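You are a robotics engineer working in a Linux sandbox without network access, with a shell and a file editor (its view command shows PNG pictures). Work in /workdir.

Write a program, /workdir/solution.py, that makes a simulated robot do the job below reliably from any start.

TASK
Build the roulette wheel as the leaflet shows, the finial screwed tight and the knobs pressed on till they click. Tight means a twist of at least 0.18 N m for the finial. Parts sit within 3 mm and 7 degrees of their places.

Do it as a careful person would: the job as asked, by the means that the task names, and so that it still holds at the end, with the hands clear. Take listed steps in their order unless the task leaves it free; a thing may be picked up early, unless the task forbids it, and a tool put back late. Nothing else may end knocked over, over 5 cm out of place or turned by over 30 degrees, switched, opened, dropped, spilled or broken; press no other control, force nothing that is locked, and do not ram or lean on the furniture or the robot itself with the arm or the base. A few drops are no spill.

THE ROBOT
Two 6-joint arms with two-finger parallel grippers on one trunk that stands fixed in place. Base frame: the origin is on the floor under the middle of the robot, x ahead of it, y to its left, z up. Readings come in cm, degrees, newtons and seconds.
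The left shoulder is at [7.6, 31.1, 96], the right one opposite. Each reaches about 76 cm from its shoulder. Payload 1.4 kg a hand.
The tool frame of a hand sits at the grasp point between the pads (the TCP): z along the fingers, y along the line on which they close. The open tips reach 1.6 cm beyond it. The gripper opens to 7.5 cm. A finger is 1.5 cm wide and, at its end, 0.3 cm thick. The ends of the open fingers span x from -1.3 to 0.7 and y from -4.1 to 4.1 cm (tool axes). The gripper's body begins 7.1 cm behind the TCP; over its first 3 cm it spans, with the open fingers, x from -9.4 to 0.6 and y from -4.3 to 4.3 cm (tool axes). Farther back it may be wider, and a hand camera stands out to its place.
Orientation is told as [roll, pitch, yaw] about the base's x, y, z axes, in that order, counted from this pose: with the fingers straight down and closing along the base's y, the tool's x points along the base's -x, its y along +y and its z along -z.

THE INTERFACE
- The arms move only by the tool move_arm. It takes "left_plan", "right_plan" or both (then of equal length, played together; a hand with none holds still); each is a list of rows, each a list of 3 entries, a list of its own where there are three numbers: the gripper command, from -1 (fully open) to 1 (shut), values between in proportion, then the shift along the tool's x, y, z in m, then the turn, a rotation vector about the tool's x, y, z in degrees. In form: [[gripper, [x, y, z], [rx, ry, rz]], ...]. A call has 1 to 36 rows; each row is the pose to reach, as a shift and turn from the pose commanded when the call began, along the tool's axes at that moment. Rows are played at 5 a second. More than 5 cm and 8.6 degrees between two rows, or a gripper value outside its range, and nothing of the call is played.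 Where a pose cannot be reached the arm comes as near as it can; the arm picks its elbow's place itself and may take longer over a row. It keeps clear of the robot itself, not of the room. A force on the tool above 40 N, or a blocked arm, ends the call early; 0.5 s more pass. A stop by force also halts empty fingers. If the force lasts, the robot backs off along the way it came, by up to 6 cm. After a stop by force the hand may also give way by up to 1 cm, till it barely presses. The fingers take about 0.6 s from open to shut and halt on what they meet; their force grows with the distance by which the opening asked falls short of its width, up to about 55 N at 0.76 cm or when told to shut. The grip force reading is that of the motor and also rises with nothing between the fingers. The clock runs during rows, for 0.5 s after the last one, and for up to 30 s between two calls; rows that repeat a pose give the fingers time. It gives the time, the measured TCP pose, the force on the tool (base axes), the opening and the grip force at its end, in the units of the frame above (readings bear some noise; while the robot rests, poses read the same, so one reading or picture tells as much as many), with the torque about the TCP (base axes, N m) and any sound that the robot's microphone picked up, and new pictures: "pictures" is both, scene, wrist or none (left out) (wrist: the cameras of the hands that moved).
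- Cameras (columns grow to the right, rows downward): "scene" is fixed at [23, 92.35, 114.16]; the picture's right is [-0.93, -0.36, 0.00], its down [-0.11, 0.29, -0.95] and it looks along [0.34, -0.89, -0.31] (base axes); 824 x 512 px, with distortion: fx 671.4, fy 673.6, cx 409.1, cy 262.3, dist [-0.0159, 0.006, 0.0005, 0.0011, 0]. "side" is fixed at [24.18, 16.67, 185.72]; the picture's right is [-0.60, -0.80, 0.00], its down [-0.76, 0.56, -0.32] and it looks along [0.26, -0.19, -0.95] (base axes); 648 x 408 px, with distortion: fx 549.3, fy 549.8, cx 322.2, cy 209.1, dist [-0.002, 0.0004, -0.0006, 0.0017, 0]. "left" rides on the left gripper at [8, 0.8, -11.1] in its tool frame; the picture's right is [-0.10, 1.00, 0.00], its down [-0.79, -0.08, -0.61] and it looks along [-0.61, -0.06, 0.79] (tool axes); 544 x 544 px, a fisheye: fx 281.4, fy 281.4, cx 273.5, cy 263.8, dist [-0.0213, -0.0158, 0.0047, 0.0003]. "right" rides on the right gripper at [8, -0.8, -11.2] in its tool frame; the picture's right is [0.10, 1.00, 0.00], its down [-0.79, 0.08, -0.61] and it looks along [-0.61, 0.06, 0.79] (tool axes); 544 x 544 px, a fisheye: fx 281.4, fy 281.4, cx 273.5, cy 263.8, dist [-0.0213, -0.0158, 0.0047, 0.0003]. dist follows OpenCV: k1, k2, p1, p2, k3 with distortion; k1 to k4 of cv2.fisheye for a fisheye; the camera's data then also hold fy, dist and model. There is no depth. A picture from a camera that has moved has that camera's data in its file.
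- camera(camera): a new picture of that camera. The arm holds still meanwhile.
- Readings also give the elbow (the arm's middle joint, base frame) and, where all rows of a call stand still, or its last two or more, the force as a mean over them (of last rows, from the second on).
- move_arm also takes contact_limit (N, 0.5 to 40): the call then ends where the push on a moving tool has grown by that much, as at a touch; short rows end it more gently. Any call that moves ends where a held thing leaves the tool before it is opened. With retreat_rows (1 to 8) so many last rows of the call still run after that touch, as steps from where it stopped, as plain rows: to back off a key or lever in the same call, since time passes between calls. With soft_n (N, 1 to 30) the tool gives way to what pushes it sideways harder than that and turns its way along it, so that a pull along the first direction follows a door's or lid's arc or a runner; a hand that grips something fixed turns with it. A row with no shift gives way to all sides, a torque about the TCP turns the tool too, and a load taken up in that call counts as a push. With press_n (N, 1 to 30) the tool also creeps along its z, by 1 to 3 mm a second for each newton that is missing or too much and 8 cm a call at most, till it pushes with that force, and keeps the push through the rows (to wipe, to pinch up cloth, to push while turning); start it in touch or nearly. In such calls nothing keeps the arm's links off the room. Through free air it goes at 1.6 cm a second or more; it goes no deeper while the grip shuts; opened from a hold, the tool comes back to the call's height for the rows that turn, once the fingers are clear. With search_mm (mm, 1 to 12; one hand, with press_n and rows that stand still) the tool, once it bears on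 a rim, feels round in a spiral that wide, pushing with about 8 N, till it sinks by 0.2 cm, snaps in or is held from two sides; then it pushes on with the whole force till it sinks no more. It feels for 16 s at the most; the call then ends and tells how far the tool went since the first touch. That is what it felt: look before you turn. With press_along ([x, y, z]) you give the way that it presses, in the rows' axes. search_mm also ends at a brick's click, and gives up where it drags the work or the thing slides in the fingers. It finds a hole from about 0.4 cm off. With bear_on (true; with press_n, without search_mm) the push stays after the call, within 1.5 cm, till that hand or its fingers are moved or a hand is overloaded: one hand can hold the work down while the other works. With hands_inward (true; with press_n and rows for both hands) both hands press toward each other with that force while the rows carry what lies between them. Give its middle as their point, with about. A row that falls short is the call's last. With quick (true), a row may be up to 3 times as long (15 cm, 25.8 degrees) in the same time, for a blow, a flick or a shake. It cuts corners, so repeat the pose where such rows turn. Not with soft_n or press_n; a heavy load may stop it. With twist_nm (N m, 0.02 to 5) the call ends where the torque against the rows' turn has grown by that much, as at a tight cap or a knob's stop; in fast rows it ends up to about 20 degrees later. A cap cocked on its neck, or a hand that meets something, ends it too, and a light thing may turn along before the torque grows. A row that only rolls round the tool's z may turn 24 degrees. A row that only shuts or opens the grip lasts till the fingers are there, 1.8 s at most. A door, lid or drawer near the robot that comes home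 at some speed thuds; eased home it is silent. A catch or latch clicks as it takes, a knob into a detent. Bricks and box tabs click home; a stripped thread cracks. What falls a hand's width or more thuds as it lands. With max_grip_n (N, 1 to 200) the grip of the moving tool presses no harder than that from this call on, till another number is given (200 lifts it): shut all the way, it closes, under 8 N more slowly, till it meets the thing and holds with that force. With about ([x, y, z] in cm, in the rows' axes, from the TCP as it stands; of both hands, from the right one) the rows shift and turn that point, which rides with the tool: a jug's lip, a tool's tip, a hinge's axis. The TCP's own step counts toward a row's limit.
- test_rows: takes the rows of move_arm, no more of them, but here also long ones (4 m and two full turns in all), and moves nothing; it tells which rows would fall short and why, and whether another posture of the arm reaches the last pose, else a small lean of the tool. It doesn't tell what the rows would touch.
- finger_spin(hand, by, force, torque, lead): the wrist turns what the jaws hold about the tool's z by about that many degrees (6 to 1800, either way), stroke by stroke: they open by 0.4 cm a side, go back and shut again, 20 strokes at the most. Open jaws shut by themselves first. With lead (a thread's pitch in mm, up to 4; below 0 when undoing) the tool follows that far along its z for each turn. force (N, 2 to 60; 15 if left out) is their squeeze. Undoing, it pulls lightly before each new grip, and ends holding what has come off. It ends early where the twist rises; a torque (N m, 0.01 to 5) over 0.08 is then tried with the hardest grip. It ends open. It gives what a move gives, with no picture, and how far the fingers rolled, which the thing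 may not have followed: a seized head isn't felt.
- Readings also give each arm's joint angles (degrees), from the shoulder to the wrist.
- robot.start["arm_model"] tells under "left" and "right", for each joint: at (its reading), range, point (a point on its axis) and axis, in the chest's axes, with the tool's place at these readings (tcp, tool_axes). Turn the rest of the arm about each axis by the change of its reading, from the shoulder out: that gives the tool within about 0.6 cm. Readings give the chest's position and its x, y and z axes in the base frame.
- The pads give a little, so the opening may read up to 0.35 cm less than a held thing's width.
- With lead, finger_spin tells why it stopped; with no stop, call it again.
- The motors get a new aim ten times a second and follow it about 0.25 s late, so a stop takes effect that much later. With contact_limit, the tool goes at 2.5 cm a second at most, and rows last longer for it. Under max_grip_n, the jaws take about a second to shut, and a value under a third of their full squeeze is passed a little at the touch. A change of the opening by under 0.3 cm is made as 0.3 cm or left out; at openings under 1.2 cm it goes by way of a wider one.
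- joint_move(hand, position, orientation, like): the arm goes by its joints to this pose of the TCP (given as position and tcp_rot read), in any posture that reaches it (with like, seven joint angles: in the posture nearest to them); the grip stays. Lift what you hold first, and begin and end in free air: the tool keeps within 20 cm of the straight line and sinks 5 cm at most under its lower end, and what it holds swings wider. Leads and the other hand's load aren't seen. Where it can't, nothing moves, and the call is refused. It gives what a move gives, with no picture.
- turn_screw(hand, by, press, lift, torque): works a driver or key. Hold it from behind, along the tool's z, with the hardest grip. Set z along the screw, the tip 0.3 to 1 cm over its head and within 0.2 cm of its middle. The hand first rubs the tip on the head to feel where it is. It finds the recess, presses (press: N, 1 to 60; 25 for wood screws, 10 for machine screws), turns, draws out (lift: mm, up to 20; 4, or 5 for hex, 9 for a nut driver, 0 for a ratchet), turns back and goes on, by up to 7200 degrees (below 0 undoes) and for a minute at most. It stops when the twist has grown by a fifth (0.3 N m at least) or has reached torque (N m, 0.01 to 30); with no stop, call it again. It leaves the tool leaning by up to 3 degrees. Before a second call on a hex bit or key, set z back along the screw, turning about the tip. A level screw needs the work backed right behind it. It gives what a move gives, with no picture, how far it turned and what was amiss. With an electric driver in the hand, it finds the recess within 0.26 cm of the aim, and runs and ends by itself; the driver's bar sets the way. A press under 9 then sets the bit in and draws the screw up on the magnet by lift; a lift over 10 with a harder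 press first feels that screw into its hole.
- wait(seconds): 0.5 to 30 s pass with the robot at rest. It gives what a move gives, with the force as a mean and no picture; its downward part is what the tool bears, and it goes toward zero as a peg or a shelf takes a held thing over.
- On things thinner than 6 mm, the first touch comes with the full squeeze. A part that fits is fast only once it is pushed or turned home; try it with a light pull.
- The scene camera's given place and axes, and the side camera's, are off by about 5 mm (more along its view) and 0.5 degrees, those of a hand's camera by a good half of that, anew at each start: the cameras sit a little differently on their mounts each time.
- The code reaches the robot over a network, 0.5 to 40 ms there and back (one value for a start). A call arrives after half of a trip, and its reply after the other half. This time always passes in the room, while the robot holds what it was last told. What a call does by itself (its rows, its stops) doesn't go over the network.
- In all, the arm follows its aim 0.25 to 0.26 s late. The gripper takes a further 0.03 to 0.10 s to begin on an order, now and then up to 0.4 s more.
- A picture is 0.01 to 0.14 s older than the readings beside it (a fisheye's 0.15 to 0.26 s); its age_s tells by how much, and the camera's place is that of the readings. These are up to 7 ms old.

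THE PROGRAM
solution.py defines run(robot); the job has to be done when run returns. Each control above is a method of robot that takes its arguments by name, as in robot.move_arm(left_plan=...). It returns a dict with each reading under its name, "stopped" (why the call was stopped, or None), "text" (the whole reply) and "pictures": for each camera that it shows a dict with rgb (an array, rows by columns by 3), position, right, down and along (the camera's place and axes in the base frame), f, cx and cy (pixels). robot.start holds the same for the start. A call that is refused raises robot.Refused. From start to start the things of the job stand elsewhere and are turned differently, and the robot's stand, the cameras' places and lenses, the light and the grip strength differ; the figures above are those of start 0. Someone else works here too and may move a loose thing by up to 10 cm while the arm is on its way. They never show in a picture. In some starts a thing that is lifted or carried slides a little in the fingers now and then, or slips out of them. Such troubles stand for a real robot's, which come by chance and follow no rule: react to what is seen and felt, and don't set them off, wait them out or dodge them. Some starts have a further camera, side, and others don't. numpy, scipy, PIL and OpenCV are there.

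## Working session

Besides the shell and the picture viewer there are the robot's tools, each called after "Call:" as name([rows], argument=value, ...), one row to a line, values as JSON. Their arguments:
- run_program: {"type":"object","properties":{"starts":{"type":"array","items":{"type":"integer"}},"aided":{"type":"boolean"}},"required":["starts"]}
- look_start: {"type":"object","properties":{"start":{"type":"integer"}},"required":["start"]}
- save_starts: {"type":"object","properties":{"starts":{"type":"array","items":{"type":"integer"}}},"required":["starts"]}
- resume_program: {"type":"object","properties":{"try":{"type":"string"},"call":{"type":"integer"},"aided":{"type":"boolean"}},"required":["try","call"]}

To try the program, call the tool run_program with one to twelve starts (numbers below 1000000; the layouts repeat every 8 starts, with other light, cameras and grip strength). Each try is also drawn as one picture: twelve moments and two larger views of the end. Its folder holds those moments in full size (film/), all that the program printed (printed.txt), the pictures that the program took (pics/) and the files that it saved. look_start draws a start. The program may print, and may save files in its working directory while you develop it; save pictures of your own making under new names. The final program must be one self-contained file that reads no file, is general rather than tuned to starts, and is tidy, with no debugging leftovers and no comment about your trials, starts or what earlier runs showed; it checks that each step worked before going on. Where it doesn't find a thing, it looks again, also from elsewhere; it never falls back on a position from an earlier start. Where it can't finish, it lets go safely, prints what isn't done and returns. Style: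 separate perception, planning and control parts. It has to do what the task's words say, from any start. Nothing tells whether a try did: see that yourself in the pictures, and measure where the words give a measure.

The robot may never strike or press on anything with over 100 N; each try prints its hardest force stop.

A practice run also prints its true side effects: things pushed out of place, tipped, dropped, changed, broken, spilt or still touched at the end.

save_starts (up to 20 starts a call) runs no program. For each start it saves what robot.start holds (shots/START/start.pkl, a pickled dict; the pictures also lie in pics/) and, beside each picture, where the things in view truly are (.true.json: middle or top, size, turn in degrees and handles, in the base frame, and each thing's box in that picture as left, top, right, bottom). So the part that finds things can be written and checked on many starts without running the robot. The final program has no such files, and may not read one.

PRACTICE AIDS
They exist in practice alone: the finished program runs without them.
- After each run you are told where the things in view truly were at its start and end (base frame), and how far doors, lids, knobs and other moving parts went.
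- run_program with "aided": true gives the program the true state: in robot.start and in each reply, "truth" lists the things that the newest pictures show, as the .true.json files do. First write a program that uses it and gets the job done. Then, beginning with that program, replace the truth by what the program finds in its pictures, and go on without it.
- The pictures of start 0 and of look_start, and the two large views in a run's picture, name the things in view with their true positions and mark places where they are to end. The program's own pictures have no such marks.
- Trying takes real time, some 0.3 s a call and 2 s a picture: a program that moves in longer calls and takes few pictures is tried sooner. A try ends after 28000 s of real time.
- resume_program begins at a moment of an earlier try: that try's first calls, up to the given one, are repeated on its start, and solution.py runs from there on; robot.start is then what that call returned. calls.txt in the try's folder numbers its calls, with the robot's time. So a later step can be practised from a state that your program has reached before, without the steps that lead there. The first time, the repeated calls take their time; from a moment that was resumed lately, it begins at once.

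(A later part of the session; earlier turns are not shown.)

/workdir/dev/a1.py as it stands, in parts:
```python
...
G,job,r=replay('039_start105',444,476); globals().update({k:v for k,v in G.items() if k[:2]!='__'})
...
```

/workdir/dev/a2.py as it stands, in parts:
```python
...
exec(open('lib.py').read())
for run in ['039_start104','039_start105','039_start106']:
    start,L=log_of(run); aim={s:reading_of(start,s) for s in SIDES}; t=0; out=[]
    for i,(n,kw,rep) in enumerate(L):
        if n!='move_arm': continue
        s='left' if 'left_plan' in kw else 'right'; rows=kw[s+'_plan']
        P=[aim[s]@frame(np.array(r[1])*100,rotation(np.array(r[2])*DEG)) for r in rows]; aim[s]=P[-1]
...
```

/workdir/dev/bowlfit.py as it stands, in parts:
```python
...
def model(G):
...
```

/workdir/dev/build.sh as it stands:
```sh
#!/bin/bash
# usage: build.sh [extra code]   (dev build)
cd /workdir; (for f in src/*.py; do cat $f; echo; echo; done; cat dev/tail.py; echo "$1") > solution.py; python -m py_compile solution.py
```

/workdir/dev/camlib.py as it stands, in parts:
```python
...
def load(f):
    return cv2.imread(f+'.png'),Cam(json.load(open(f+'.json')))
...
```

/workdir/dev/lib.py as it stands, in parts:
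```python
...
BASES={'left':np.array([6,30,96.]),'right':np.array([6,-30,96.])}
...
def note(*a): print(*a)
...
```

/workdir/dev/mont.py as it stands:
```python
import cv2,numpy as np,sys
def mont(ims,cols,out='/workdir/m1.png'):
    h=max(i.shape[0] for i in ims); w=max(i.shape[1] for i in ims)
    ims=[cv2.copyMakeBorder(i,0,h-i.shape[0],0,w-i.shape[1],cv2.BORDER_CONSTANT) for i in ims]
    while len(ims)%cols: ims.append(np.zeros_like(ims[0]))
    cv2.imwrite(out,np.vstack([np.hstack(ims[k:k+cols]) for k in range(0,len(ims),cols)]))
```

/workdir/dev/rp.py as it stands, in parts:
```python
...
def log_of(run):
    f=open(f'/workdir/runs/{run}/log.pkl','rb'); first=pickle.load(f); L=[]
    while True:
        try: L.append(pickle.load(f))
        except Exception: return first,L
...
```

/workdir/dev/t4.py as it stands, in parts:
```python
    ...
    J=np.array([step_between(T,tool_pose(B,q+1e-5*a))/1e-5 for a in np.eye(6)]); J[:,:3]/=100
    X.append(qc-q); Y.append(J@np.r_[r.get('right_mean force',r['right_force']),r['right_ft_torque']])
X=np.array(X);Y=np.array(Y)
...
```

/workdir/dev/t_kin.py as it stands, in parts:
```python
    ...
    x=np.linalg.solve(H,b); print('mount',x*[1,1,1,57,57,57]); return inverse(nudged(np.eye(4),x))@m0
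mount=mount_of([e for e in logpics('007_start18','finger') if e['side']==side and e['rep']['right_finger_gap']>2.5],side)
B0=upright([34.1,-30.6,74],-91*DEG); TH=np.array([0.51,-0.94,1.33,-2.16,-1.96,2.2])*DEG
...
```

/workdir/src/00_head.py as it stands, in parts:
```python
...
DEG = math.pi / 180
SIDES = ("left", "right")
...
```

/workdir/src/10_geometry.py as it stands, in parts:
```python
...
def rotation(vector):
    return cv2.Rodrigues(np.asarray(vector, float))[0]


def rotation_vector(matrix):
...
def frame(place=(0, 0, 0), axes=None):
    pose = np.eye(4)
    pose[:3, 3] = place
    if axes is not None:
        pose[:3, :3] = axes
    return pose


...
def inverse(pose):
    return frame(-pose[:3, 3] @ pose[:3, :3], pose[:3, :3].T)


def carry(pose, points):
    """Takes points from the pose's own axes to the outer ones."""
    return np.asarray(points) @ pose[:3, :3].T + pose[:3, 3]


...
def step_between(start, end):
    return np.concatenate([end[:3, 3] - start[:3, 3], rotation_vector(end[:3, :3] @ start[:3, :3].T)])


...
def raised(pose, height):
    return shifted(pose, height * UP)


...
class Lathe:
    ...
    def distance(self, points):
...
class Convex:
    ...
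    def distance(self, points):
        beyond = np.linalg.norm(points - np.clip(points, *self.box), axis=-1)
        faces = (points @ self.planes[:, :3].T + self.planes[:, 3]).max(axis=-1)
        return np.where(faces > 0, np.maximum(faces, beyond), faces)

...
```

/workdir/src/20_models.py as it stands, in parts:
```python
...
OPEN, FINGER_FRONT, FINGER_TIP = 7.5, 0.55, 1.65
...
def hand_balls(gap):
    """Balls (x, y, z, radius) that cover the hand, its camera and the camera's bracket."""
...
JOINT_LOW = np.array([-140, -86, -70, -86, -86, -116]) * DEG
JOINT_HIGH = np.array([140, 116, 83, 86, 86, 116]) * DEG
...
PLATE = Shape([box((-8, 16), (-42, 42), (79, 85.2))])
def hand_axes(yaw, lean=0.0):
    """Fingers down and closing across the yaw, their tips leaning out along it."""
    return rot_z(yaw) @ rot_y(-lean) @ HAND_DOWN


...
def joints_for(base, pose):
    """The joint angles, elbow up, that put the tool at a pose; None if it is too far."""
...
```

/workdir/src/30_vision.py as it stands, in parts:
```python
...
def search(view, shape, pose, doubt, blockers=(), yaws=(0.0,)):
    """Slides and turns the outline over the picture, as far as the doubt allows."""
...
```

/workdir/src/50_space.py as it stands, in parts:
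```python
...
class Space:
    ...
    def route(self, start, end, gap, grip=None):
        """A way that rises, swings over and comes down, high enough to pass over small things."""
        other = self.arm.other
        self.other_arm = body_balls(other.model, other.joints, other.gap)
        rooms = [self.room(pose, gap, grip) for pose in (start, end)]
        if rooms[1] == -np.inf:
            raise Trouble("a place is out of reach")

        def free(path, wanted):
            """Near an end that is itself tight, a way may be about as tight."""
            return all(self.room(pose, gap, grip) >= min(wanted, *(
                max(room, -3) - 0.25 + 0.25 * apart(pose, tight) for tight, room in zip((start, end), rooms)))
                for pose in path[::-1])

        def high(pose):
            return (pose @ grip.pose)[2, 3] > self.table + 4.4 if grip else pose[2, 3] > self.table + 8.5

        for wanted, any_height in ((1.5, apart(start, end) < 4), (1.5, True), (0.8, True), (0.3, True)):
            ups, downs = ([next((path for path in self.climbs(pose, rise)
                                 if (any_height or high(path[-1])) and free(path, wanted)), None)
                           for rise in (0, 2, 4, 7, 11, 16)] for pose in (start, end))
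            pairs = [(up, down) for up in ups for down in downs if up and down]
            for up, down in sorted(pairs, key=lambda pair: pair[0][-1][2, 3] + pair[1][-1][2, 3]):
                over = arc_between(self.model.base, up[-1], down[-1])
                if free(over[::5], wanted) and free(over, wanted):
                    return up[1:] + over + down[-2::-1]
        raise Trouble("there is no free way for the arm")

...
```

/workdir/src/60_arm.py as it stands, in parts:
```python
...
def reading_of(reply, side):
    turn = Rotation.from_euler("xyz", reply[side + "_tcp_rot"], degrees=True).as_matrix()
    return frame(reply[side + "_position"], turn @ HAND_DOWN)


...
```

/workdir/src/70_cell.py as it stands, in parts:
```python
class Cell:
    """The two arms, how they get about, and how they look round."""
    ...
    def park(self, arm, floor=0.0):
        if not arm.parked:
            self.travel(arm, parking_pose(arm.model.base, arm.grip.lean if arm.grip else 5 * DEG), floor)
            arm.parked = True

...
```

```bash
cd /workdir; cut -d']' -f2- runs/040_start105/notes.txt | tr -s ' '; echo;  cut -d']' -f2- runs/040_start104/notes.txt | tr -s ' ' | cut -d'J' -f1
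```

```text
 [ 7. 60. -58. 62. -21. 54.] A mean [-0.03 -0.04 -0.08] sd [0.08 0.06 0.47] J [-0.08 0.1 -0.06 0.09 0.16 -0.05] [0.05 0.51 1.36 0.81 0.07 0.09]
 [ 7. 60. -58. 62. -21. 54.] B mean [-0.02 0. -0.12] sd [0.12 0.04 0.39] J [-0.02 0.23 -0.24 0.19 0.09 -0.02] [0.03 0.38 0.73 0.29 0.09 0.1 ]
 [ 7. 60. -58. 62. -21. 54.] C mean [-0.04 0.03 -0.13] sd [0.08 0.1 0.42] J [-0.01 0.06 0.13 -0.03 0.14 -0. ] [0.1 0.32 0.51 0.32 0.07 0.13]
 [ 7. 60. -58. 62. -21. 54.] D mean [-0.05 -0.02 -0.17] sd [0.1 0.06 0.45] J [-0.04 0.26 -0.2 0.2 0.09 -0.06] [0.06 0.32 1.09 0.61 0.06 0.1 ]
 [ 7. 60. -58. 62. -21. 54.] E mean [-0.06 -0.02 -0.46] sd [0.06 0.1 0.24] J [-0.04 0.5 -0.08 0.09 0.1 -0.04] [0.09 0.74 1.31 0.78 0.11 0.08]
 [ 7. 60. -58. 62. -21. 54.] F mean [-0.06 -0.01 -0.17] sd [0.04 0.07 0.35] J [-0.04 0.04 0.22 -0.03 0.14 -0.02] [0.06 0.13 0.79 0.57 0.04 0.06]
 [ 7. 60. -58. 62. -21. 54.] N mean [0.04 0.06 0.57] sd [0.05 0.23 0.5 ] J [ 0.02 -1.04 0.92 -0.65 0.11 -0.02] [0.23 0.79 0.86 0.63 0.07 0.35]
 [ 10. 52. -46. 60. -18. 58.] A mean [-0.06 0.01 -0.11] sd [0.1 0.04 0.16] J [0.02 0.09 0.01 0.13 0.02 0.01] [0.04 0.35 0.86 0.5 0.1 0.08]
 [ 10. 52. -46. 60. -18. 58.] B mean [-0.02 0.01 -0.07] sd [0.07 0.03 0.22] J [-0.01 0.18 -0.23 0.21 0.1 0.03] [0.04 0.18 0.34 0.2 0.12 0.1 ]
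 [ 10. 52. -46. 60. -18. 58.] C mean [-0.01 0.06 0.03] sd [0.13 0.07 0.35] J [ 0.04 0.14 -0.34 0.28 0.04 0.11] [0.06 0.15 0.67 0.25 0.08 0.11]
 [ 10. 52. -46. 60. -18. 58.] D mean [-0.08 0.03 -0.16] sd [0.04 0.07 0.16] J [ 0.03 0.19 -0.09 0.23 0.05 0.06] [0.05 0.33 0.37 0.26 0.09 0.09]
 [ 10. 52. -46. 60. -18. 58.] E mean [0.01 0.02 0.14] sd [0.04 0.09 0.29] J [ 0.01 0. -0.3 0.23 0.03 -0.01] [0.1 0.26 0.58 0.41 0.13 0.09]
 [ 10. 52. -46. 60. -18. 58.] F mean [-0.05 0.03 -0.12] sd [0.1 0.05 0.35] J [ 0.02 0.12 -0.01 0.12 0.03 0.11] [0.05 0.29 0.57 0.26 0.05 0.07]
 [ 10. 52. -46. 60. -18. 58.] N mean [0.02 0.12 0.18] sd [0.12 0.13 0.54] J [ 0.13 -0.12 -0.14 0.08 -0.07 0.26] [0.14 0.62 0.41 0.34 0.06 0.22]
 [ 20. 48. -30. 36. -25. 34.] A mean [-0.08 -0.01 -0. ] sd [0.07 0.07 0.23] J [-0.02 -0.09 0.09 0.16 0.15 -0.03] [0.06 0.2 0.28 0.25 0.05 0.1 ]
 [ 20. 48. -30. 36. -25. 34.] B mean [-0.07 0.01 -0.21] sd [0.02 0.04 0.19] J [ 0.01 0.13 0.1 0.05 0.11 -0.02] [0.06 0.22 0.33 0.27 0.1 0.09]
 [ 20. 48. -30. 36. -25. 34.] C mean [-0.05 -0.04 -0.17] sd [0.07 0.03 0.11] J [-0.05 0.05 0.2 -0.07 0.12 -0.06] [0.06 0.16 0.33 0.27 0.08 0.08]
 [ 20. 48. -30. 36. -25. 34.] D mean [-0.09 0. -0.11] sd [0.08 0.05 0.34] J [-0.01 -0.06 0.27 -0.04 0.15 -0.05] [0.04 0.21 0.4 0.28 0.1 0.09]
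 [ 20. 48. -30. 36. -25. 34.] E mean [-0.03 0.02 0.01] sd [0.09 0.08 0.25] J [ 0.01 0.03 -0.12 0.19 0.06 0.01] [0.08 0.26 0.53 0.32 0.09 0.09]
 [ 20. 48. -30. 36. -25. 34.] F mean [-0.11 -0.01 -0.28] sd [0.05 0.06 0.15] J [ 0. 0.11 0.27 -0.01 0.08 -0.03] [0.07 0.23 0.37 0.31 0.05 0.07]
 [ 20. 48. -30. 36. -25. 34.] N mean [-0.06 0.04 0.4 ] sd [0.12 0.2 0.34] J [-0.01 -0.59 0.24 0.01 0.24 -0.03] [0.19 0.61 0.57 0.52 0.11 0.2 ]
 [10. 25. 0. 50. -7. 9.] A mean [-0.08 -0.02 -0.1 ] sd [0.03 0.07 0.11] J [-0.03 0.1 0.05 0.11 0.06 0.02] [0.1 0.15 0.08 0.12 0.07 0.15]
 [10. 25. 0. 50. -7. 9.] B mean [-0.07 0.01 -0.09] sd [0.07 0.02 0.05] J [-0.01 0.11 0.02 0.1 0.08 0.04] [0.04 0.1 0.18 0.12 0.07 0.13]
 [10. 25. 0. 50. -7. 9.] C mean [-0.07 0.01 -0.11] sd [0.07 0.02 0.06] J [-0.01 0.05 0.15 -0.04 0.09 0.04] [0.03 0.17 0.28 0.21 0.11 0.08]
 [10. 25. 0. 50. -7. 9.] D mean [-0.02 0.04 -0.08] sd [0.08 0.03 0.08] J [ 0.03 0.14 -0.02 0.03 0.09 -0.03] [0.05 0.09 0.1 0.21 0.06 0.07]
 [10. 25. 0. 50. -7. 9.] E mean [-0.09 0.04 -0.1 ] sd [0.07 0.04 0.09] J [0.05 0.11 0.04 0.13 0.06 0.16] [0.06 0.19 0.16 0.22 0.03 0.06]
 [10. 25. 0. 50. -7. 9.] F mean [-0.1 -0. -0.12] sd [0.05 0.05 0.08] J [-0.01 0.1 0.11 0.09 0.08 -0.02] [0.08 0.16 0.22 0.17 0.08 0.2 ]
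 [10. 25. 0. 50. -7. 9.] N mean [-0.15 -0.03 0.07] sd [0.12 0.17 0.4 ] J [-0.04 -0.27 0.21 0.15 0.09 -0.06] [0.23 0.58 0.19 0.18 0.03 0.3 ]
 END

 [ 7. 60. -58. 62. -21. 54.] A mean [-0.07 0.02 -0.34] sd [0.06 0.05 0.47] 
 [ 7. 60. -58. 62. -21. 54.] B mean [-0.11 0. -0.46] sd [0.07 0.07 0.29] 
 [ 7. 60. -58. 62. -21. 54.] C mean [-0.07 0.03 -0.25] sd [0.09 0.03 0.49] 
 [ 7. 60. -58. 62. -21. 54.] D mean [-0.04 0.02 -0.05] sd [0.04 0.06 0.28] 
 [ 7. 60. -58. 62. -21. 54.] E mean [-0.05 0.02 -0.19] sd [0.05 0.06 0.46] 
 [ 7. 60. -58. 62. -21. 54.] F mean [-0.04 0.02 0. ] sd [0.05 0.03 0.4 ] 
 [ 7. 60. -58. 62. -21. 54.] N mean [0.09 0.04 0.55] sd [0.1 0.12 0.35] 
 [ 10. 52. -46. 60. -18. 58.] A mean [-0.03 -0. -0.07] sd [0.05 0.03 0.27] 
 [ 10. 52. -46. 60. -18. 58.] B mean [-0.03 -0.01 -0.17] sd [0.03 0.03 0.24] 
 [ 10. 52. -46. 60. -18. 58.] C mean [-0.05 -0.04 -0.05] sd [0.04 0.05 0.12] 
 [ 10. 52. -46. 60. -18. 58.] D mean [-0.04 -0.01 -0.04] sd [0.03 0.04 0.18] 
 [ 10. 52. -46. 60. -18. 58.] E mean [-0.05 -0.03 -0.16] sd [0.05 0.04 0.12] 
 [ 10. 52. -46. 60. -18. 58.] F mean [-0. 0.02 0.1 ] sd [0.07 0.03 0.3 ] 
 [ 10. 52. -46. 60. -18. 58.] N mean [-0.01 0.05 0.08] sd [0.09 0.15 0.73] 
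 [ 20. 48. -30. 36. -25. 34.] A mean [-0.1 -0.03 -0.19] sd [0.03 0.04 0.17] 
 [ 20. 48. -30. 36. -25. 34.] B mean [-0.1 0.01 -0.13] sd [0.03 0.04 0.07] 
 [ 20. 48. -30. 36. -25. 34.] C mean [-0.09 0. -0.15] sd [0.03 0.03 0.17] 
 [ 20. 48. -30. 36. -25. 34.] D mean [-0.04 0.01 -0.11] sd [0.03 0.02 0.18] 
 [ 20. 48. -30. 36. -25. 34.] E mean [-0.11 0.01 -0.16] sd [0.03 0.05 0.15] 
 [ 20. 48. -30. 36. -25. 34.] F mean [-0.07 -0.02 -0.2 ] sd [0.03 0.02 0.1 ] 
 [ 20. 48. -30. 36. -25. 34.] N mean [-0.09 0.05 0.42] sd [0.08 0.18 0.36] 
 [10. 25. 0. 50. -7. 9.] A mean [-0.1 0.01 -0.08] sd [0.08 0.05 0.05] 
 [10. 25. 0. 50. -7. 9.] B mean [-0.1 -0.01 -0.07] sd [0.03 0.04 0.02] 
 [10. 25. 0. 50. -7. 9.] C mean [-0.06 -0.02 -0.05] sd [0.06 0.02 0.04] 
 [10. 25. 0. 50. -7. 9.] D mean [-0.05 -0. -0.15] sd [0.04 0.03 0.04] 
 [10. 25. 0. 50. -7. 9.] E mean [-0.09 -0.01 -0.1 ] sd [0.04 0.03 0.07] 
 [10. 25. 0. 50. -7. 9.] F mean [-0.11 -0.03 -0.1 ] sd [0.04 0.04 0.05] 
 [10. 25. 0. 50. -7. 9.] N mean [-0.14 -0.03 -0.04] sd [0.09 0.14 0.4 ] 
 END
```

```bash
cd /workdir/dev; cat > a3.py <<'E'
from rp import *
exec(open('lib.py').read())
start,L=log_of('039_start106'); aim={s:reading_of(start,s) for s in SIDES}
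for i,(n,kw,rep) in enumerate(L):
    if n!='move_arm': continue
    s='left' if 'left_plan' in kw else 'right'; rows=kw[s+'_plan']
    P=[aim[s]@frame(np.array(r[1])*100,rotation(np.array(r[2])*DEG)) for r in rows]; aim[s]=P[-1]
    if 348<=i<372: print(i+1,len(rows),'%.1f'%rep['time'],aim[s][:3,3],step_between(aim[s],reading_of(rep,s))/np.repeat([1,DEG],3),joints_for(BASES[s],reading_of(rep,s))/DEG,rep['right_finger_gap'],'out of reach' in rep['text'])
print(L[353][2]['text'][:900]); print(L[353][2].keys())
start,L=log_of('039_start104'); aim={s:reading_of(start,s) for s in SIDES}
for i,(n,kw,rep) in enumerate(L):
    if n!='move_arm': continue
    s='left' if 'left_plan' in kw else 'right'; rows=kw[s+'_plan']
    P=[aim[s]@frame(np.array(r[1])*100,rotation(np.array(r[2])*DEG)) for r in rows]; aim[s]=P[-1]
    if 442<=i<462: print(i+1,len(rows),step_between(aim[s],reading_of(rep,s))/np.repeat([1,DEG],3),rep['right_force'])
E
python a3.py
```

```text
349 12 776.0 [23.37 -3.41 80.6 ] [-0.16 -0.07 -0.05 -0.31  0.43 -0.12] [ 42.68  22.06  34.69  32.37  41.89 -88.91] 7.49 False
351 27 782.3 [22.69 -1.14 79.57] [ 0.01  0.19  0.06 -0.06 -0.49  0.54] [42.58 36.82 18.53 42.93 22.41 67.3 ] 7.49 False
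352 12 785.2 [22.69 -1.14 79.57] [-0.09 -0.01 -0.1  -0.16  0.12  0.1 ] [42.28 37.03 18.93 42.79 22.76 67.4 ] 7.49 False
354 8 787.5 [17.62 -7.36 81.53] [ 0.08  0.26  2.03 -0.16  1.1  -1.65] [49.16 20.3  29.32 49.31 10.46 45.84] 7.49 True
355 13 790.6 [17.62 -7.36 81.53] [ 0.11  0.12  2.13 -0.13  0.61 -0.95] [49.25 19.82 29.52 49.35 10.01 45.28] 4.61 False
356 13 791.7 [17.34 -7.62 79.4 ] [ 0.34  0.37  2.76  0.54  0.56 -1.72] [49.37 21.14 31.6  45.13  9.97 45.14] 4.61 True
357 12 792.4 [17.17 -7.81 78.71] [ 0.51  0.55  3.45  1.2   0.51 -2.5 ] [49.36 21.13 31.62 45.13  9.96 45.12] 4.61 True
359 14 793.2 [16.72 -8.34 74.44] [ 0.95  1.08  7.72  1.81  0.49 -3.29] [49.37 21.12 31.64 45.12  9.97 45.14] 4.61 True
360 14 793.9 [15.9  -9.36 70.42] [ 1.77  2.1  11.73  2.43  0.48 -4.08] [49.37 21.13 31.65 45.09  9.97 45.14] 4.61 True
361 14 794.6 [ 14.73 -10.84  66.74] [ 2.94  3.57 15.41  3.04  0.47 -4.88] [49.36 21.12 31.67 45.09  9.96 45.13] 4.61 True
363 15 795.4 [ 12.91 -13.19  62.5 ] [ 4.76  5.92 19.65  3.63  0.47 -5.68] [49.36 21.12 31.67 45.09  9.96 45.13] 4.61 True
364 15 796.1 [ 10.72 -16.08  59.04] [ 6.94  8.81 23.11  4.23  0.47 -6.48] [49.37 21.11 31.68 45.08  9.97 45.14] 4.61 True
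365 15 796.8 [  8.28 -19.37  56.46] [ 9.38 12.09 25.68  4.82  0.47 -7.28] [49.36 21.11 31.71 45.06  9.97 45.13] 4.61 True
367 2 798.1 [  8.28 -19.37  56.46] [ 9.38 12.07 25.64  4.71  0.57 -7.07] [49.37 21.31 31.58 45.17  9.94 44.92] 0.0 False
368 2 799.2 [  8.28 -19.37  56.46] [ 9.37 12.05 25.65  4.71  0.58 -6.87] [49.4  21.3  31.56 45.22  9.91 44.74] 4.57 False
369 3 800.4 [  8.25 -19.47  56.41] [ 9.4  12.14 25.69  4.81  0.46 -7.3 ] [49.39 21.3  31.59 45.19  9.91 44.73] 4.57 False
370 14 803.7 [ 10.13 -17.01  57.42] [ 9.49 11.58 25.57  4.26  0.45 -7.17] [49.12 25.39 22.92 50.32  9.52 44.38] 4.57 False
371 14 807.0 [ 10.26 -16.51  60.88] [ 9.53 11.26 25.49  3.9   0.53 -7.05] [49.03 21.94 19.09 57.47  9.65 44.31] 4.57 False
372 13 810.1 [  8.67 -18.34  63.37] [ 9.29 11.21 25.3   4.04  0.55 -7.25] [49.12 14.16 23.82 60.04  9.97 44.67] 4.57 False
time: 787.5
left_position: [26.95, 48.22, 98.76]
left_tcp_rot: [-0.8, -0.2, 42.6]
left_force: [0.1, -0.5, -1.3]
left_ft_torque: [0.06, 0.02, -0.03]
left_finger_gap: 5.51
left_grasp_force: 0.1
left_joint angles: [-41.6, 10.6, 0.0, 91.2, 78.0, 89.2, 1.0]
left_elbow: [11.09, 34.59, 121.91]
right_position: [17.7, -7.1, 83.56]
right_tcp_rot: [0.8, 13.7, 2.6]
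right_force: [2.0, 2.1, -0.3]
right_ft_torque: [-0.02, 0.02, -0.01]
right_finger_gap: 7.49
right_grasp_force: 0.0
right_joint angles: [49.2, 20.3, 0.0, 119.3, 49.4, 79.6, 45.9]
right_elbow: [13.29, -21.57, 120.81]
right hand out of reach, approached as far as the arm can: row 7 (row 7: the arm would meet the robot's body; short by 2.0 cm and 1.0 degrees)
right joints allow a turn about the tool's z of: [0.0, 0.0]
chest position: [0.02, 0.0, 95.99]
chest axes: [[1.0, 0.0, 0.0], [0.0, 1.0, 0.0], [0.0, 0.0, 1.0]]
dict_keys(['stopped', 'text', 'time', 'left_position', 'left_tcp_rot', 'left_force', 'left_ft_torque', 'left_finger_gap', 'left_grasp_force', 'left_joint angles', 'left_elbow', 'right_position', 'right_tcp_rot', 'right_force', 'right_ft_torque', 'right_finger_gap', 'right_grasp_force', 'right_joint angles', 'right_elbow', 'right hand out of reach, approached as far as the arm can', "right joints allow a turn about the tool's z of", 'chest position', 'chest axes', 'pictures'])
443 12 [-0.11  0.05 -0.28 -0.07  0.29 -0.05] [-4.2, -0.6, -1.2]
444 12 [ 0.04 -0.06  0.22  0.06 -0.15 -0.02] [1.4, 0.2, -0.7]
446 2 [ 0.08 -0.02  0.21 -0.25 -0.29  0.24] [1.5, 0.0, 0.5]
447 13 [-0.58 -0.06 -1.41 -0.26  2.    0.02] [-2.3, -0.4, -3.4]
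448 13 [-1.39 -0.16 -2.96 -0.61  4.45 -0.24] [-6.9, 0.2, -4.8]
449 13 [-1.67 -0.19 -3.33 -0.74  5.62 -0.04] [4.8, -0.4, -3.8]
451 17 [-1.23 -0.97 -3.64 -4.04  4.95  0.02] [5.3, 3.7, -3.5]
452 12 [-1.12 -0.92 -3.27 -3.54  4.33  0.02] [4.2, 3.6, -3.0]
454 12 [-1.15 -0.88 -2.98 -3.28  4.    0.06] [0.3, -0.4, -3.5]
455 12 [-1.13 -0.96 -2.9  -3.4   4.02 -0.07] [3.6, 2.6, -3.6]
456 12 [-1.23 -0.91 -3.21 -3.52  4.15 -0.03] [1.6, 1.3, -5.0]
458 12 [-1.23 -1.   -3.22 -3.6   4.27  0.01] [-2.3, -2.5, -6.1]
459 12 [-1.27 -1.04 -3.03 -3.62  4.31  0.15] [2.8, 3.0, -4.5]
460 12 [-1.2  -0.9  -3.19 -3.37  4.18  0.05] [0.6, 0.9, -3.9]
461 13 [-1.23 -1.02 -2.86 -3.26  3.97 -0.07] [-2.5, -2.7, -4.6]
462 15 [-1.21 -1.01 -2.43 -3.21  3.91 -0.07] [-0.1, -1.1, -3.1]
```

```bash
cd /workdir; ls dev; grep -l test_rows dev/* runs/*/notes.txt old/* 2>/dev/null | head
```

```text
a1.py
a2.py
a3.py
ba.py
ba_finger.py
base0.py
base1.py
bl.py
bowl18.pkl
bowlfit.py
build.sh
cal18.py
camlib.py
core0.py
cu.py
e1.py
err18.pkl
errfit.py
errfit2.py
exp.py
exp2.py
finger3d.py
fit_rotor.py
fit_tray.py
hull.py
kin18.pkl
kin_probe.py
lib.py
mont.py
plate.py
plate2.py
probe_an.py
rp.py
stiff.py
surveys.pkl
t1.py
t10.py
t2.py
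t3.py
t4.py
t5.py
t6.py
t7.py
t8.py
t9.py
t_kin.py
t_kin2.py
t_mount.py
t_spot.py
tail.py
v1.py
```

```bash
cd /workdir; cat dev/plate.py | head -40; cat dev/plate2.py | head -40; ls runs | tr '\n' ' '; grep -l "fall short" runs/*/printed.txt runs/*/*.txt 2>/dev/null | sort -u | head
```

```text
from camlib import *; import pickle; from mont import mont
from base1 import *
ims=[]
def box(lo,hi): 
    c=np.array([[x,y,z] for x in(lo[0],hi[0]) for y in(lo[1],hi[1]) for z in(lo[2],hi[2])]); 
    return np.vstack([np.linspace(c[i],c[j],40) for i in range(8) for j in range(i) if (c[i]!=c[j]).sum()==1])
for st in (14,7):
    s=pickle.load(open(f'../shots/{st}/start.pkl','rb')); c=Cam(s['pictures']['scene'])
    if st==14: print(c.onz([[32,256],[115,294],[463,176]],89.9), c.onz([[32,256],[115,294],[463,176]],89))
    else: print(c.onz([[180,250],[365,253],[396,88]],89.9),c.onz([[180,250],[365,253]],89))
s14=Cam(pickle.load(open(f'../shots/14/start.pkl','rb'))['pictures']['scene']); s7=Cam(pickle.load(open(f'../shots/7/start.pkl','rb'))['pictures']['scene'])
print(tri([s14,s7],[[115,294],[365,253]]),tri([s14,s7],[[122,335],[362,297]]),tri([s14,s7],[[32,256],[180,250]]))
# hand outline: project tool-frame grid onto side views
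for st,side,cam in ((0,'left','scene'),(4,'right','scene'),(15,'left','scene'),(13,'left','scene')):
    s=pickle.load(open(f'../shots/{st}/start.pkl','rb')); c=Cam(s['pictures'][cam]); p=np.array(s[side+'_position']); R=rpy2R(s[side+'_tcp_rot'])
    d=p-c.p; d[2]=0; d/=np.linalg.norm(d); u=np.array([d[1],-d[0],0]); sc=16
    Z,X=np.meshgrid(np.arange(32,-4,-1/sc),np.arange(-14,14,1/sc),indexing='ij')
    uv=c.proj(p+X[...,None]*u+Z[...,None]*[0,0,1]).reshape(*Z.shape,2).astype(np.float32)
    im=cv2.remap((255*(s['pictures'][cam]['rgb'][:,:,::-1]/255.)**.6).astype(np.uint8),uv[...,0],uv[...,1],cv2.INTER_CUBIC)
    for z in range(-4,32,4):
        cv2.putText(im,str(z),(0,(32-z)*sc),0,.4,(0,0,255))
        for x in range(-12,13,4): cv2.drawMarker(im,((x+14)*sc,(32-z)*sc),(0,0,255) if x else (0,255,255),0,5)
    print(u); ims.append(im)
mont(ims,4)
from cal18 import *
V=[view18(e) for e in pics('plate','008_start18')]+[view18(e) for e in pics('small')][2:]
ims=[]
for v in [V[k] for k in (0,2,3,4,5,7)]:
    y=np.linspace(-42,42,160); im=None
    for x,z,col in((16,79,(0,0,255)),(16,85,(0,255,255))):
        im=draw(v,v.proj(np.c_[0*y+x,y,0*y+z]),1,col,im)
    ims.append(im[:400]); print(v.p)
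mont(ims,3)
002_start2 003_start2 004_start10 005_start2 006_start18 007_start18 008_start18 009_start19 009_start20 010_start18 011_start18 011_start24 012_start18 012_start24 013_start18 014_start18 015_start18 016_start18 017_start24 018_start18 019_start18 020_start18 021_start18 022_start18 023_start18 024_start18 025_start18 026_start18 027_start18 028_start18 029_start18 030_start18 031_start18 032_start18 033_start18 034_start18 035_start18 036_start24 037_start24 038_start104 038_start105 038_start106 038_start107 038_start108 038_start109 038_start110 038_start111 039_start104 039_start105 039_start106 040_start104 040_start105 runs/008_start18/printed.txt
runs/022_start18/notes.txt
runs/023_start18/notes.txt
```

```bash
cd /workdir; cat > dev/e2.py <<'E'
def run(robot):
    import re
    cell=Cell(robot); out=[]
    for arm,y in ((cell.arms[1],-5),(cell.arms[0],15)):
      for z in ((76,78,81,84,87) if y<0 else (76,81)):
        for lean in (-30,-20,-10,0,10,25):
          for yaw in ((-20,0,25,50,90,130) if y<0 else (0,-50,-90,-140)):
            xs=np.r_[27,np.arange(22,13.6,-.25)]
            P=[frame((x,y,z),hand_axes(yaw*DEG,lean*DEG)) for x in xs]
            J=[joints_for(arm.model.base,p) for p in P]
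            ok=[j is not None and (j>JOINT_LOW).all() and (j<JOINT_HIGH).all() for j in J]
            if not ok[0]: continue
            P=[raised(P[0],6)]+P if False else P
            rows=[[-1,(s[:3,3]/100).tolist(),(rotation_vector(s[:3,:3])/DEG).tolist()] for s in [inverse(arm.aim)@p for p in P]]
            rep=robot.test_rows(**{arm.side+'_plan':rows})
            out.append((arm.side,y,z,lean,yaw,rep['text']))
      pickle.dump(out,open('plate.pkl','wb'))
    note('END')
E
dev/build.sh "$(cat dev/e2.py)"
```

```text
(no output)
```

Call:
run_program(starts=[106])

```text
start 106: the program ran to its end; ended at 2 s after 225 calls; force stops 0; side effects: none; picture: runs/041_start106/film.png
truly, at the start (base frame, cm): roulette bowl middle [34.1, -30.6, 76.8], turned -91.0 degrees; ball bearing middle [17.6, -7.5, 74.5], turned -86.0 degrees; roulette rotor middle [42.3, -59.8, 79.0], turned -89.0 degrees; turret middle [28.1, -7.8, 75.7], turned -94.0 degrees; handle cross middle [43.6, -6.9, 74.7], turned -18.0 degrees; ball deflector middle [22.8, -51.2, 76.0], turned -100.0 degrees; ball deflector middle [22.0, -55.7, 76.0], turned -100.0 degrees; ball deflector middle [21.2, -60.3, 76.0], turned -100.0 degrees; ball deflector middle [20.4, -64.8, 76.0], turned -100.0 degrees; ball deflector middle [27.7, -52.1, 76.0], turned -100.0 degrees; ball deflector middle [26.9, -56.6, 76.0], turned -100.0 degrees; ball deflector middle [26.1, -61.2, 76.0], turned -100.0 degrees; ball deflector middle [25.3, -65.7, 76.0], turned -100.0 degrees; finial middle [18.2, 0.9, 75.7], turned -86.0 degrees; handle knob middle [26.8, -12.2, 74.9], turned -75.0 degrees; handle knob middle [40.9, 8.2, 74.9], turned -94.0 degrees
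truly, at the end (base frame, cm): roulette bowl middle [34.1, -30.6, 76.8], turned -91.0 degrees; ball bearing middle [17.6, -7.5, 74.5], turned -86.0 degrees; roulette rotor middle [42.3, -59.8, 79.0], turned -89.0 degrees; turret middle [28.1, -7.8, 75.7], turned -94.0 degrees; handle cross middle [43.6, -6.9, 74.7], turned -18.0 degrees; ball deflector middle [22.8, -51.2, 76.0], turned -100.0 degrees; ball deflector middle [22.0, -55.7, 76.0], turned -100.0 degrees; ball deflector middle [21.2, -60.3, 76.0], turned -100.0 degrees; ball deflector middle [20.4, -64.8, 76.0], turned -100.0 degrees; ball deflector middle [27.7, -52.1, 76.0], turned -100.0 degrees; ball deflector middle [26.9, -56.6, 76.0], turned -100.0 degrees; ball deflector middle [26.1, -61.2, 76.0], turned -100.0 degrees; ball deflector middle [25.3, -65.7, 76.0], turned -100.0 degrees; finial middle [18.2, 0.9, 75.7], turned -86.0 degrees; handle knob middle [26.8, -12.2, 74.9], turned -75.0 degrees; handle knob middle [40.9, 8.2, 74.9], turned -94.0 degrees
```

```bash
cd /workdir/dev; cat > a4.py <<'E'
exec(open('lib.py').read())
import re
D=pickle.load(open('../runs/041_start106/plate.pkl','rb')); print(D[3][-1][:700])
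xs=np.r_[27,np.arange(22,13.6,-.25)]
def mine(side,y,z,lean,yaw):
    hb=hand_balls(OPEN)
    for x in xs[1:]:
        p=frame((x,y,z),hand_axes(yaw*DEG,lean*DEG))
        if (PLATE.distance(carry(p,hb[:,:3]))-hb[:,3]).min()<.5: return x
    return 0
last=None; R=[]
for side,y,z,lean,yaw,t in D:
    m=re.search(r'rows? (\d+)[^\n]*?\(row (\d+): ([^;]*);',t)
    if (side,z,lean)!=last: print(); print(side[0],z,lean,end=': ')
    last=(side,z,lean)
    if m: 
        x=xs[int(m[2])-1]; print('y%d %.2f%s/%.2f'%(yaw,x,'' if 'body' in m[3] else '('+m[3][:7]+')',mine(side,y,z,lean,yaw)),end='  ')
        if 'body' in m[3]: R.append((side,y,z,lean,yaw,x))
    else: print('y%d ok/%.2f'%(yaw,mine(side,y,z,lean,yaw)),end='  ')
pickle.dump(R,open('plate_R.pkl','wb'))
E
python a4.py
```

```text
right hand would fall short: row 1, 2, 3, 4, 5, 6, 7, 8, 9, 10, 11, 12, 13, 14, 15, 16, 17, 18, 19, 20, 21, 22, 23, 24, 25, 26, 27, 28, 29, 30, 31, 32, 33, 34, 35 (row 1: the arm would meet the other arm; short by 15.7 cm and 21.0 degrees; no clear posture reaches the last pose from here)

r 76 -30: y-20 27.00(the arm)/17.50  y0 27.00(the arm)/15.75  y25 27.00(the arm)/18.00  y50 27.00(the arm)/20.25  y90 27.00(the arm)/22.00  y130 27.00(the arm)/22.00  
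r 76 -20: y-20 27.00(the arm)/18.00  y0 27.00(the arm)/16.25  y25 27.00(the arm)/18.50  y50 27.00(the arm)/20.75  y90 27.00(the arm)/22.00  y130 27.00(the arm)/22.00  
r 76 -10: y-20 27.00(the arm)/18.50  y0 27.00(the arm)/16.75  y25 27.00(the arm)/19.00  y50 27.00(the arm)/21.25  y90 27.00(the arm)/22.00  y130 27.00(the arm)/22.00  
r 76 0: y-20 27.00(the arm)/22.00  y0 27.00(the arm)/22.00  y25 27.00(the arm)/22.00  y50 27.00(the arm)/22.00  y90 27.00(the arm)/22.00  y130 27.00(the arm)/22.00  
r 76 10: y-20 27.00(the arm)/22.00  y0 27.00(the arm)/22.00  y25 27.00(the arm)/22.00  y50 27.00(the arm)/22.00  y90 27.00(the arm)/22.00  y130 27.00(the arm)/22.00  
r 76 25: y-20 27.00(the arm)/22.00  y0 27.00(the arm)/22.00  y25 27.00(the arm)/22.00  y50 27.00(the arm)/22.00  y90 27.00(the arm)/22.00  y130 27.00(the arm)/22.00  
r 78 -30: y-20 27.00(the arm)/18.00  y0 27.00(the arm)/16.50  y25 27.00(the arm)/18.50  y50 27.00(the arm)/20.25  y90 27.00(the arm)/22.00  y130 27.00(the arm)/22.00  
r 78 -20: y-20 27.00(the arm)/18.25  y0 27.00(the arm)/16.75  y25 27.00(the arm)/18.75  y50 27.00(the arm)/20.75  y90 27.00(the arm)/22.00  y130 27.00(the arm)/22.00  
r 78 -10: y-20 27.00(the arm)/18.50  y0 27.00(the arm)/17.00  y25 27.00(the arm)/19.00  y50 27.00(the arm)/21.25  y90 27.00(the arm)/22.00  y130 27.00(the arm)/22.00  
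r 78 0: y-20 27.00(the arm)/19.50  y0 27.00(the arm)/17.50  y25 27.00(the arm)/20.00  y50 27.00(the arm)/21.75  y90 27.00(the arm)/22.00  y130 27.00(the arm)/22.00  
r 78 10: y-20 27.00(the arm)/22.00  y0 27.00(the arm)/22.00  y25 27.00(the arm)/22.00  y50 27.00(the arm)/22.00  y90 27.00(the arm)/22.00  y130 27.00(the arm)/22.00  
r 78 25: y-20 27.00(the arm)/22.00  y0 27.00(the arm)/22.00  y25 27.00(the arm)/22.00  y50 27.00(the arm)/22.00  y90 27.00(the arm)/22.00  y130 27.00(the arm)/22.00  
r 81 -30: y-20 27.00(the arm)/19.00  y0 27.00(the arm)/17.75  y25 27.00(the arm)/19.25  y50 27.00(the arm)/20.25  y90 27.00(the arm)/22.00  y130 27.00(the arm)/22.00  
r 81 -20: y-20 27.00(the arm)/18.75  y0 27.00(the arm)/17.50  y25 27.00(the arm)/19.00  y50 27.00(the arm)/20.75  y90 27.00(the arm)/22.00  y130 27.00(the arm)/22.00  
r 81 -10: y-20 27.00(the arm)/18.50  y0 27.00(the arm)/17.25  y25 27.00(the arm)/19.00  y50 27.00(the arm)/21.00  y90 27.00(the arm)/22.00  y130 27.00(the arm)/22.00  
r 81 0: y-20 27.00(the arm)/19.25  y0 27.00(the arm)/17.25  y25 27.00(the arm)/19.75  y50 27.00(the arm)/21.50  y90 27.00(the arm)/22.00  y130 27.00(the arm)/22.00  
r 81 10: y-20 27.00(the arm)/20.00  y0 27.00(the arm)/18.00  y25 27.00(the arm)/20.50  y50 27.00(the arm)/22.00  y90 27.00(the arm)/22.00  y130 27.00(the arm)/22.00  
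r 81 25: y-20 27.00(the arm)/21.00  y0 27.00(the arm)/19.25  y25 27.00(the arm)/21.50  y50 27.00(the arm)/22.00  y90 27.00(the arm)/22.00  y130 27.00(the arm)/22.00  
r 84 -30: y-20 27.00(the arm)/19.00  y0 27.00(the arm)/17.75  y25 27.00(the arm)/19.25  y90 27.00(the arm)/22.00  y130 27.00(the arm)/22.00  
r 84 -20: y-20 27.00(the arm)/18.75  y0 27.00(the arm)/17.50  y25 27.00(the arm)/19.00  y50 27.00(the arm)/20.25  y90 27.00(the arm)/22.00  y130 27.00(the arm)/22.00  
r 84 -10: y-20 27.00(the arm)/18.50  y0 27.00(the arm)/17.25  y25 27.00(the arm)/18.75  y50 27.00(the arm)/20.25  y90 27.00(the arm)/21.50  y130 27.00(the arm)/22.00  
r 84 0: y-20 27.00(the arm)/18.50  y0 27.00(the arm)/17.00  y25 27.00(the arm)/19.00  y50 27.00(the arm)/20.50  y90 27.00(the arm)/21.25  y130 27.00(the arm)/22.00  
r 84 10: y-20 27.00(the arm)/19.00  y0 27.00(the arm)/17.25  y25 27.00(the arm)/19.25  y50 27.00(the arm)/20.75  y90 27.00(the arm)/21.25  y130 27.00(the arm)/21.75  
r 84 25: y-20 27.00(the arm)/19.50  y0 27.00(the arm)/17.75  y25 27.00(the arm)/19.75  y50 27.00(the arm)/21.00  y90 27.00(the arm)/21.25  y130 27.00(the arm)/21.00  
r 87 -30: y-20 27.00(the arm)/18.50  y0 27.00(the arm)/17.00  y90 27.00(the arm)/20.50  y130 27.00(the arm)/20.00  
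r 87 -20: y-20 27.00(the arm)/18.50  y0 27.00(the arm)/17.25  y25 27.00(the arm)/18.75  y50 27.00(the arm)/20.00  y90 27.00(the arm)/20.50  y130 27.00(the arm)/19.75  
r 87 -10: y-20 27.00(the arm)/18.50  y0 27.00(the arm)/17.25  y25 27.00(the arm)/18.75  y50 27.00(the arm)/20.00  y90 27.00(the arm)/20.50  y130 27.00(the arm)/19.75  
r 87 0: y-20 27.00(the arm)/18.25  y0 27.00(the arm)/17.00  y25 27.00(the arm)/18.50  y50 27.00(the arm)/19.75  y90 27.00(the arm)/20.50  y130 27.00(the arm)/19.75  
r 87 10: y-20 27.00(the arm)/18.00  y0 27.00(the arm)/16.75  y25 27.00(the arm)/18.25  y50 27.00(the arm)/19.75  y90 27.00(the arm)/20.50  y130 27.00(the arm)/20.00  
r 87 25: y-20 27.00(the arm)/17.50  y0 27.00(the arm)/16.25  y25 27.00(the arm)/18.00  y50 27.00(the arm)/19.25  y90 27.00(the arm)/20.50  y130 27.00(the arm)/19.75  
l 76 -30: y0 14.75/15.75  y-50 19.50/20.25  y-90 22.00/22.00  y-140 27.00/22.00  
l 76 -20: y0 15.50/16.25  y-50 20.00/20.75  y-90 22.00/22.00  y-140 27.00/22.00  
l 76 -10: y0 16.00/16.75  y-50 20.50/21.25  y-90 22.00/22.00  y-140 27.00/22.00  
l 76 0: y0 16.75/22.00  y-50 21.25/22.00  y-90 22.00/22.00  y-140 27.00/22.00  
l 76 10: y0 27.00/22.00  y-50 22.00/22.00  y-90 22.00/22.00  y-140 22.00/22.00  
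l 76 25: y0 27.00/22.00  y-50 22.00/22.00  y-90 22.00/22.00  y-140 22.00/22.00  
l 81 -30: y0 17.50/17.75  y-50 20.00/20.25  y-90 22.00/22.00  y-140 27.00/22.00  
l 81 -20: y0 17.25/17.50  y-50 20.00/20.75  y-90 22.00/22.00  y-140 27.00/22.00  
l 81 -10: y0 17.00/17.25  y-50 20.50/21.00  y-90 22.00/22.00  y-140 27.00/22.00  
l 81 0: y0 16.75/17.25  y-50 21.00/21.50  y-90 22.00/22.00  y-140 22.00/22.00  
l 81 10: y0 17.50/18.00  y-50 21.75/22.00  y-90 22.00/22.00  y-140 22.00/22.00  
l 81 25: y0 19.00/19.25  y-50 22.00/22.00  y-90 22.00/22.00  y-140 21.75/22.00  
```

```bash
cd /workdir; cat > dev/e2.py <<'E'
def run(robot):
    import re
    cell=Cell(robot); out=[]
    for arm in cell.arms: cell.park(arm)
    arm=cell.arms[1]
    for y in (-20,-14,-9,-5,0,5):
      for z in (76,80,84,90):
        for lean in (-30,-20,-10,0,15):
          for yaw in (0,-20,25):
            if yaw and (lean in(-30,-10) or z==80): continue
            xs=np.r_[27,np.arange(22,13.6,-.25)]
            P=[frame((x,y,z),hand_axes(yaw*DEG,lean*DEG)) for x in xs]
            rows=[[-1,(s[:3,3]/100).tolist(),(rotation_vector(s[:3,:3])/DEG).tolist()] for s in [inverse(arm.aim)@p for p in P]]
            rep=robot.test_rows(**{arm.side+'_plan':rows})
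            out.append((arm.side,y,z,lean,yaw,rep['text']))
      pickle.dump(out,open('plate.pkl','wb'))
    note('END')
E
dev/build.sh "$(cat dev/e2.py)"
```

```text
(no output)
```

Call:
run_program(starts=[106])

```text
start 106: the program ran to its end; ended at 8 s after 230 calls; force stops 0; side effects: none; picture: runs/042_start106/film.png
truly, at the start (base frame, cm): roulette bowl middle [34.1, -30.6, 76.8], turned -91.0 degrees; ball bearing middle [17.6, -7.5, 74.5], turned -86.0 degrees; roulette rotor middle [42.3, -59.8, 79.0], turned -89.0 degrees; turret middle [28.1, -7.8, 75.7], turned -94.0 degrees; handle cross middle [43.6, -6.9, 74.7], turned -18.0 degrees; ball deflector middle [22.8, -51.2, 76.0], turned -100.0 degrees; ball deflector middle [22.0, -55.7, 76.0], turned -100.0 degrees; ball deflector middle [21.2, -60.3, 76.0], turned -100.0 degrees; ball deflector middle [20.4, -64.8, 76.0], turned -100.0 degrees; ball deflector middle [27.7, -52.1, 76.0], turned -100.0 degrees; ball deflector middle [26.9, -56.6, 76.0], turned -100.0 degrees; ball deflector middle [26.1, -61.2, 76.0], turned -100.0 degrees; ball deflector middle [25.3, -65.7, 76.0], turned -100.0 degrees; finial middle [18.2, 0.9, 75.7], turned -86.0 degrees; handle knob middle [26.8, -12.2, 74.9], turned -75.0 degrees; handle knob middle [40.9, 8.2, 74.9], turned -94.0 degrees
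truly, at the end (base frame, cm): roulette bowl middle [34.1, -30.6, 76.8], turned -91.0 degrees; ball bearing middle [17.6, -7.5, 74.5], turned -86.0 degrees; roulette rotor middle [42.3, -59.8, 79.0], turned -89.0 degrees; turret middle [28.1, -7.8, 75.7], turned -94.0 degrees; handle cross middle [43.6, -6.9, 74.7], turned -18.0 degrees; ball deflector middle [22.8, -51.2, 76.0], turned -100.0 degrees; ball deflector middle [22.0, -55.7, 76.0], turned -100.0 degrees; ball deflector middle [21.2, -60.3, 76.0], turned -100.0 degrees; ball deflector middle [20.4, -64.8, 76.0], turned -100.0 degrees; ball deflector middle [27.7, -52.1, 76.0], turned -100.0 degrees; ball deflector middle [26.9, -56.6, 76.0], turned -100.0 degrees; ball deflector middle [26.1, -61.2, 76.0], turned -100.0 degrees; ball deflector middle [25.3, -65.7, 76.0], turned -100.0 degrees; finial middle [18.2, 0.9, 75.7], turned -86.0 degrees; handle knob middle [26.8, -12.2, 74.9], turned -75.0 degrees; handle knob middle [40.9, 8.2, 74.9], turned -94.0 degrees
```

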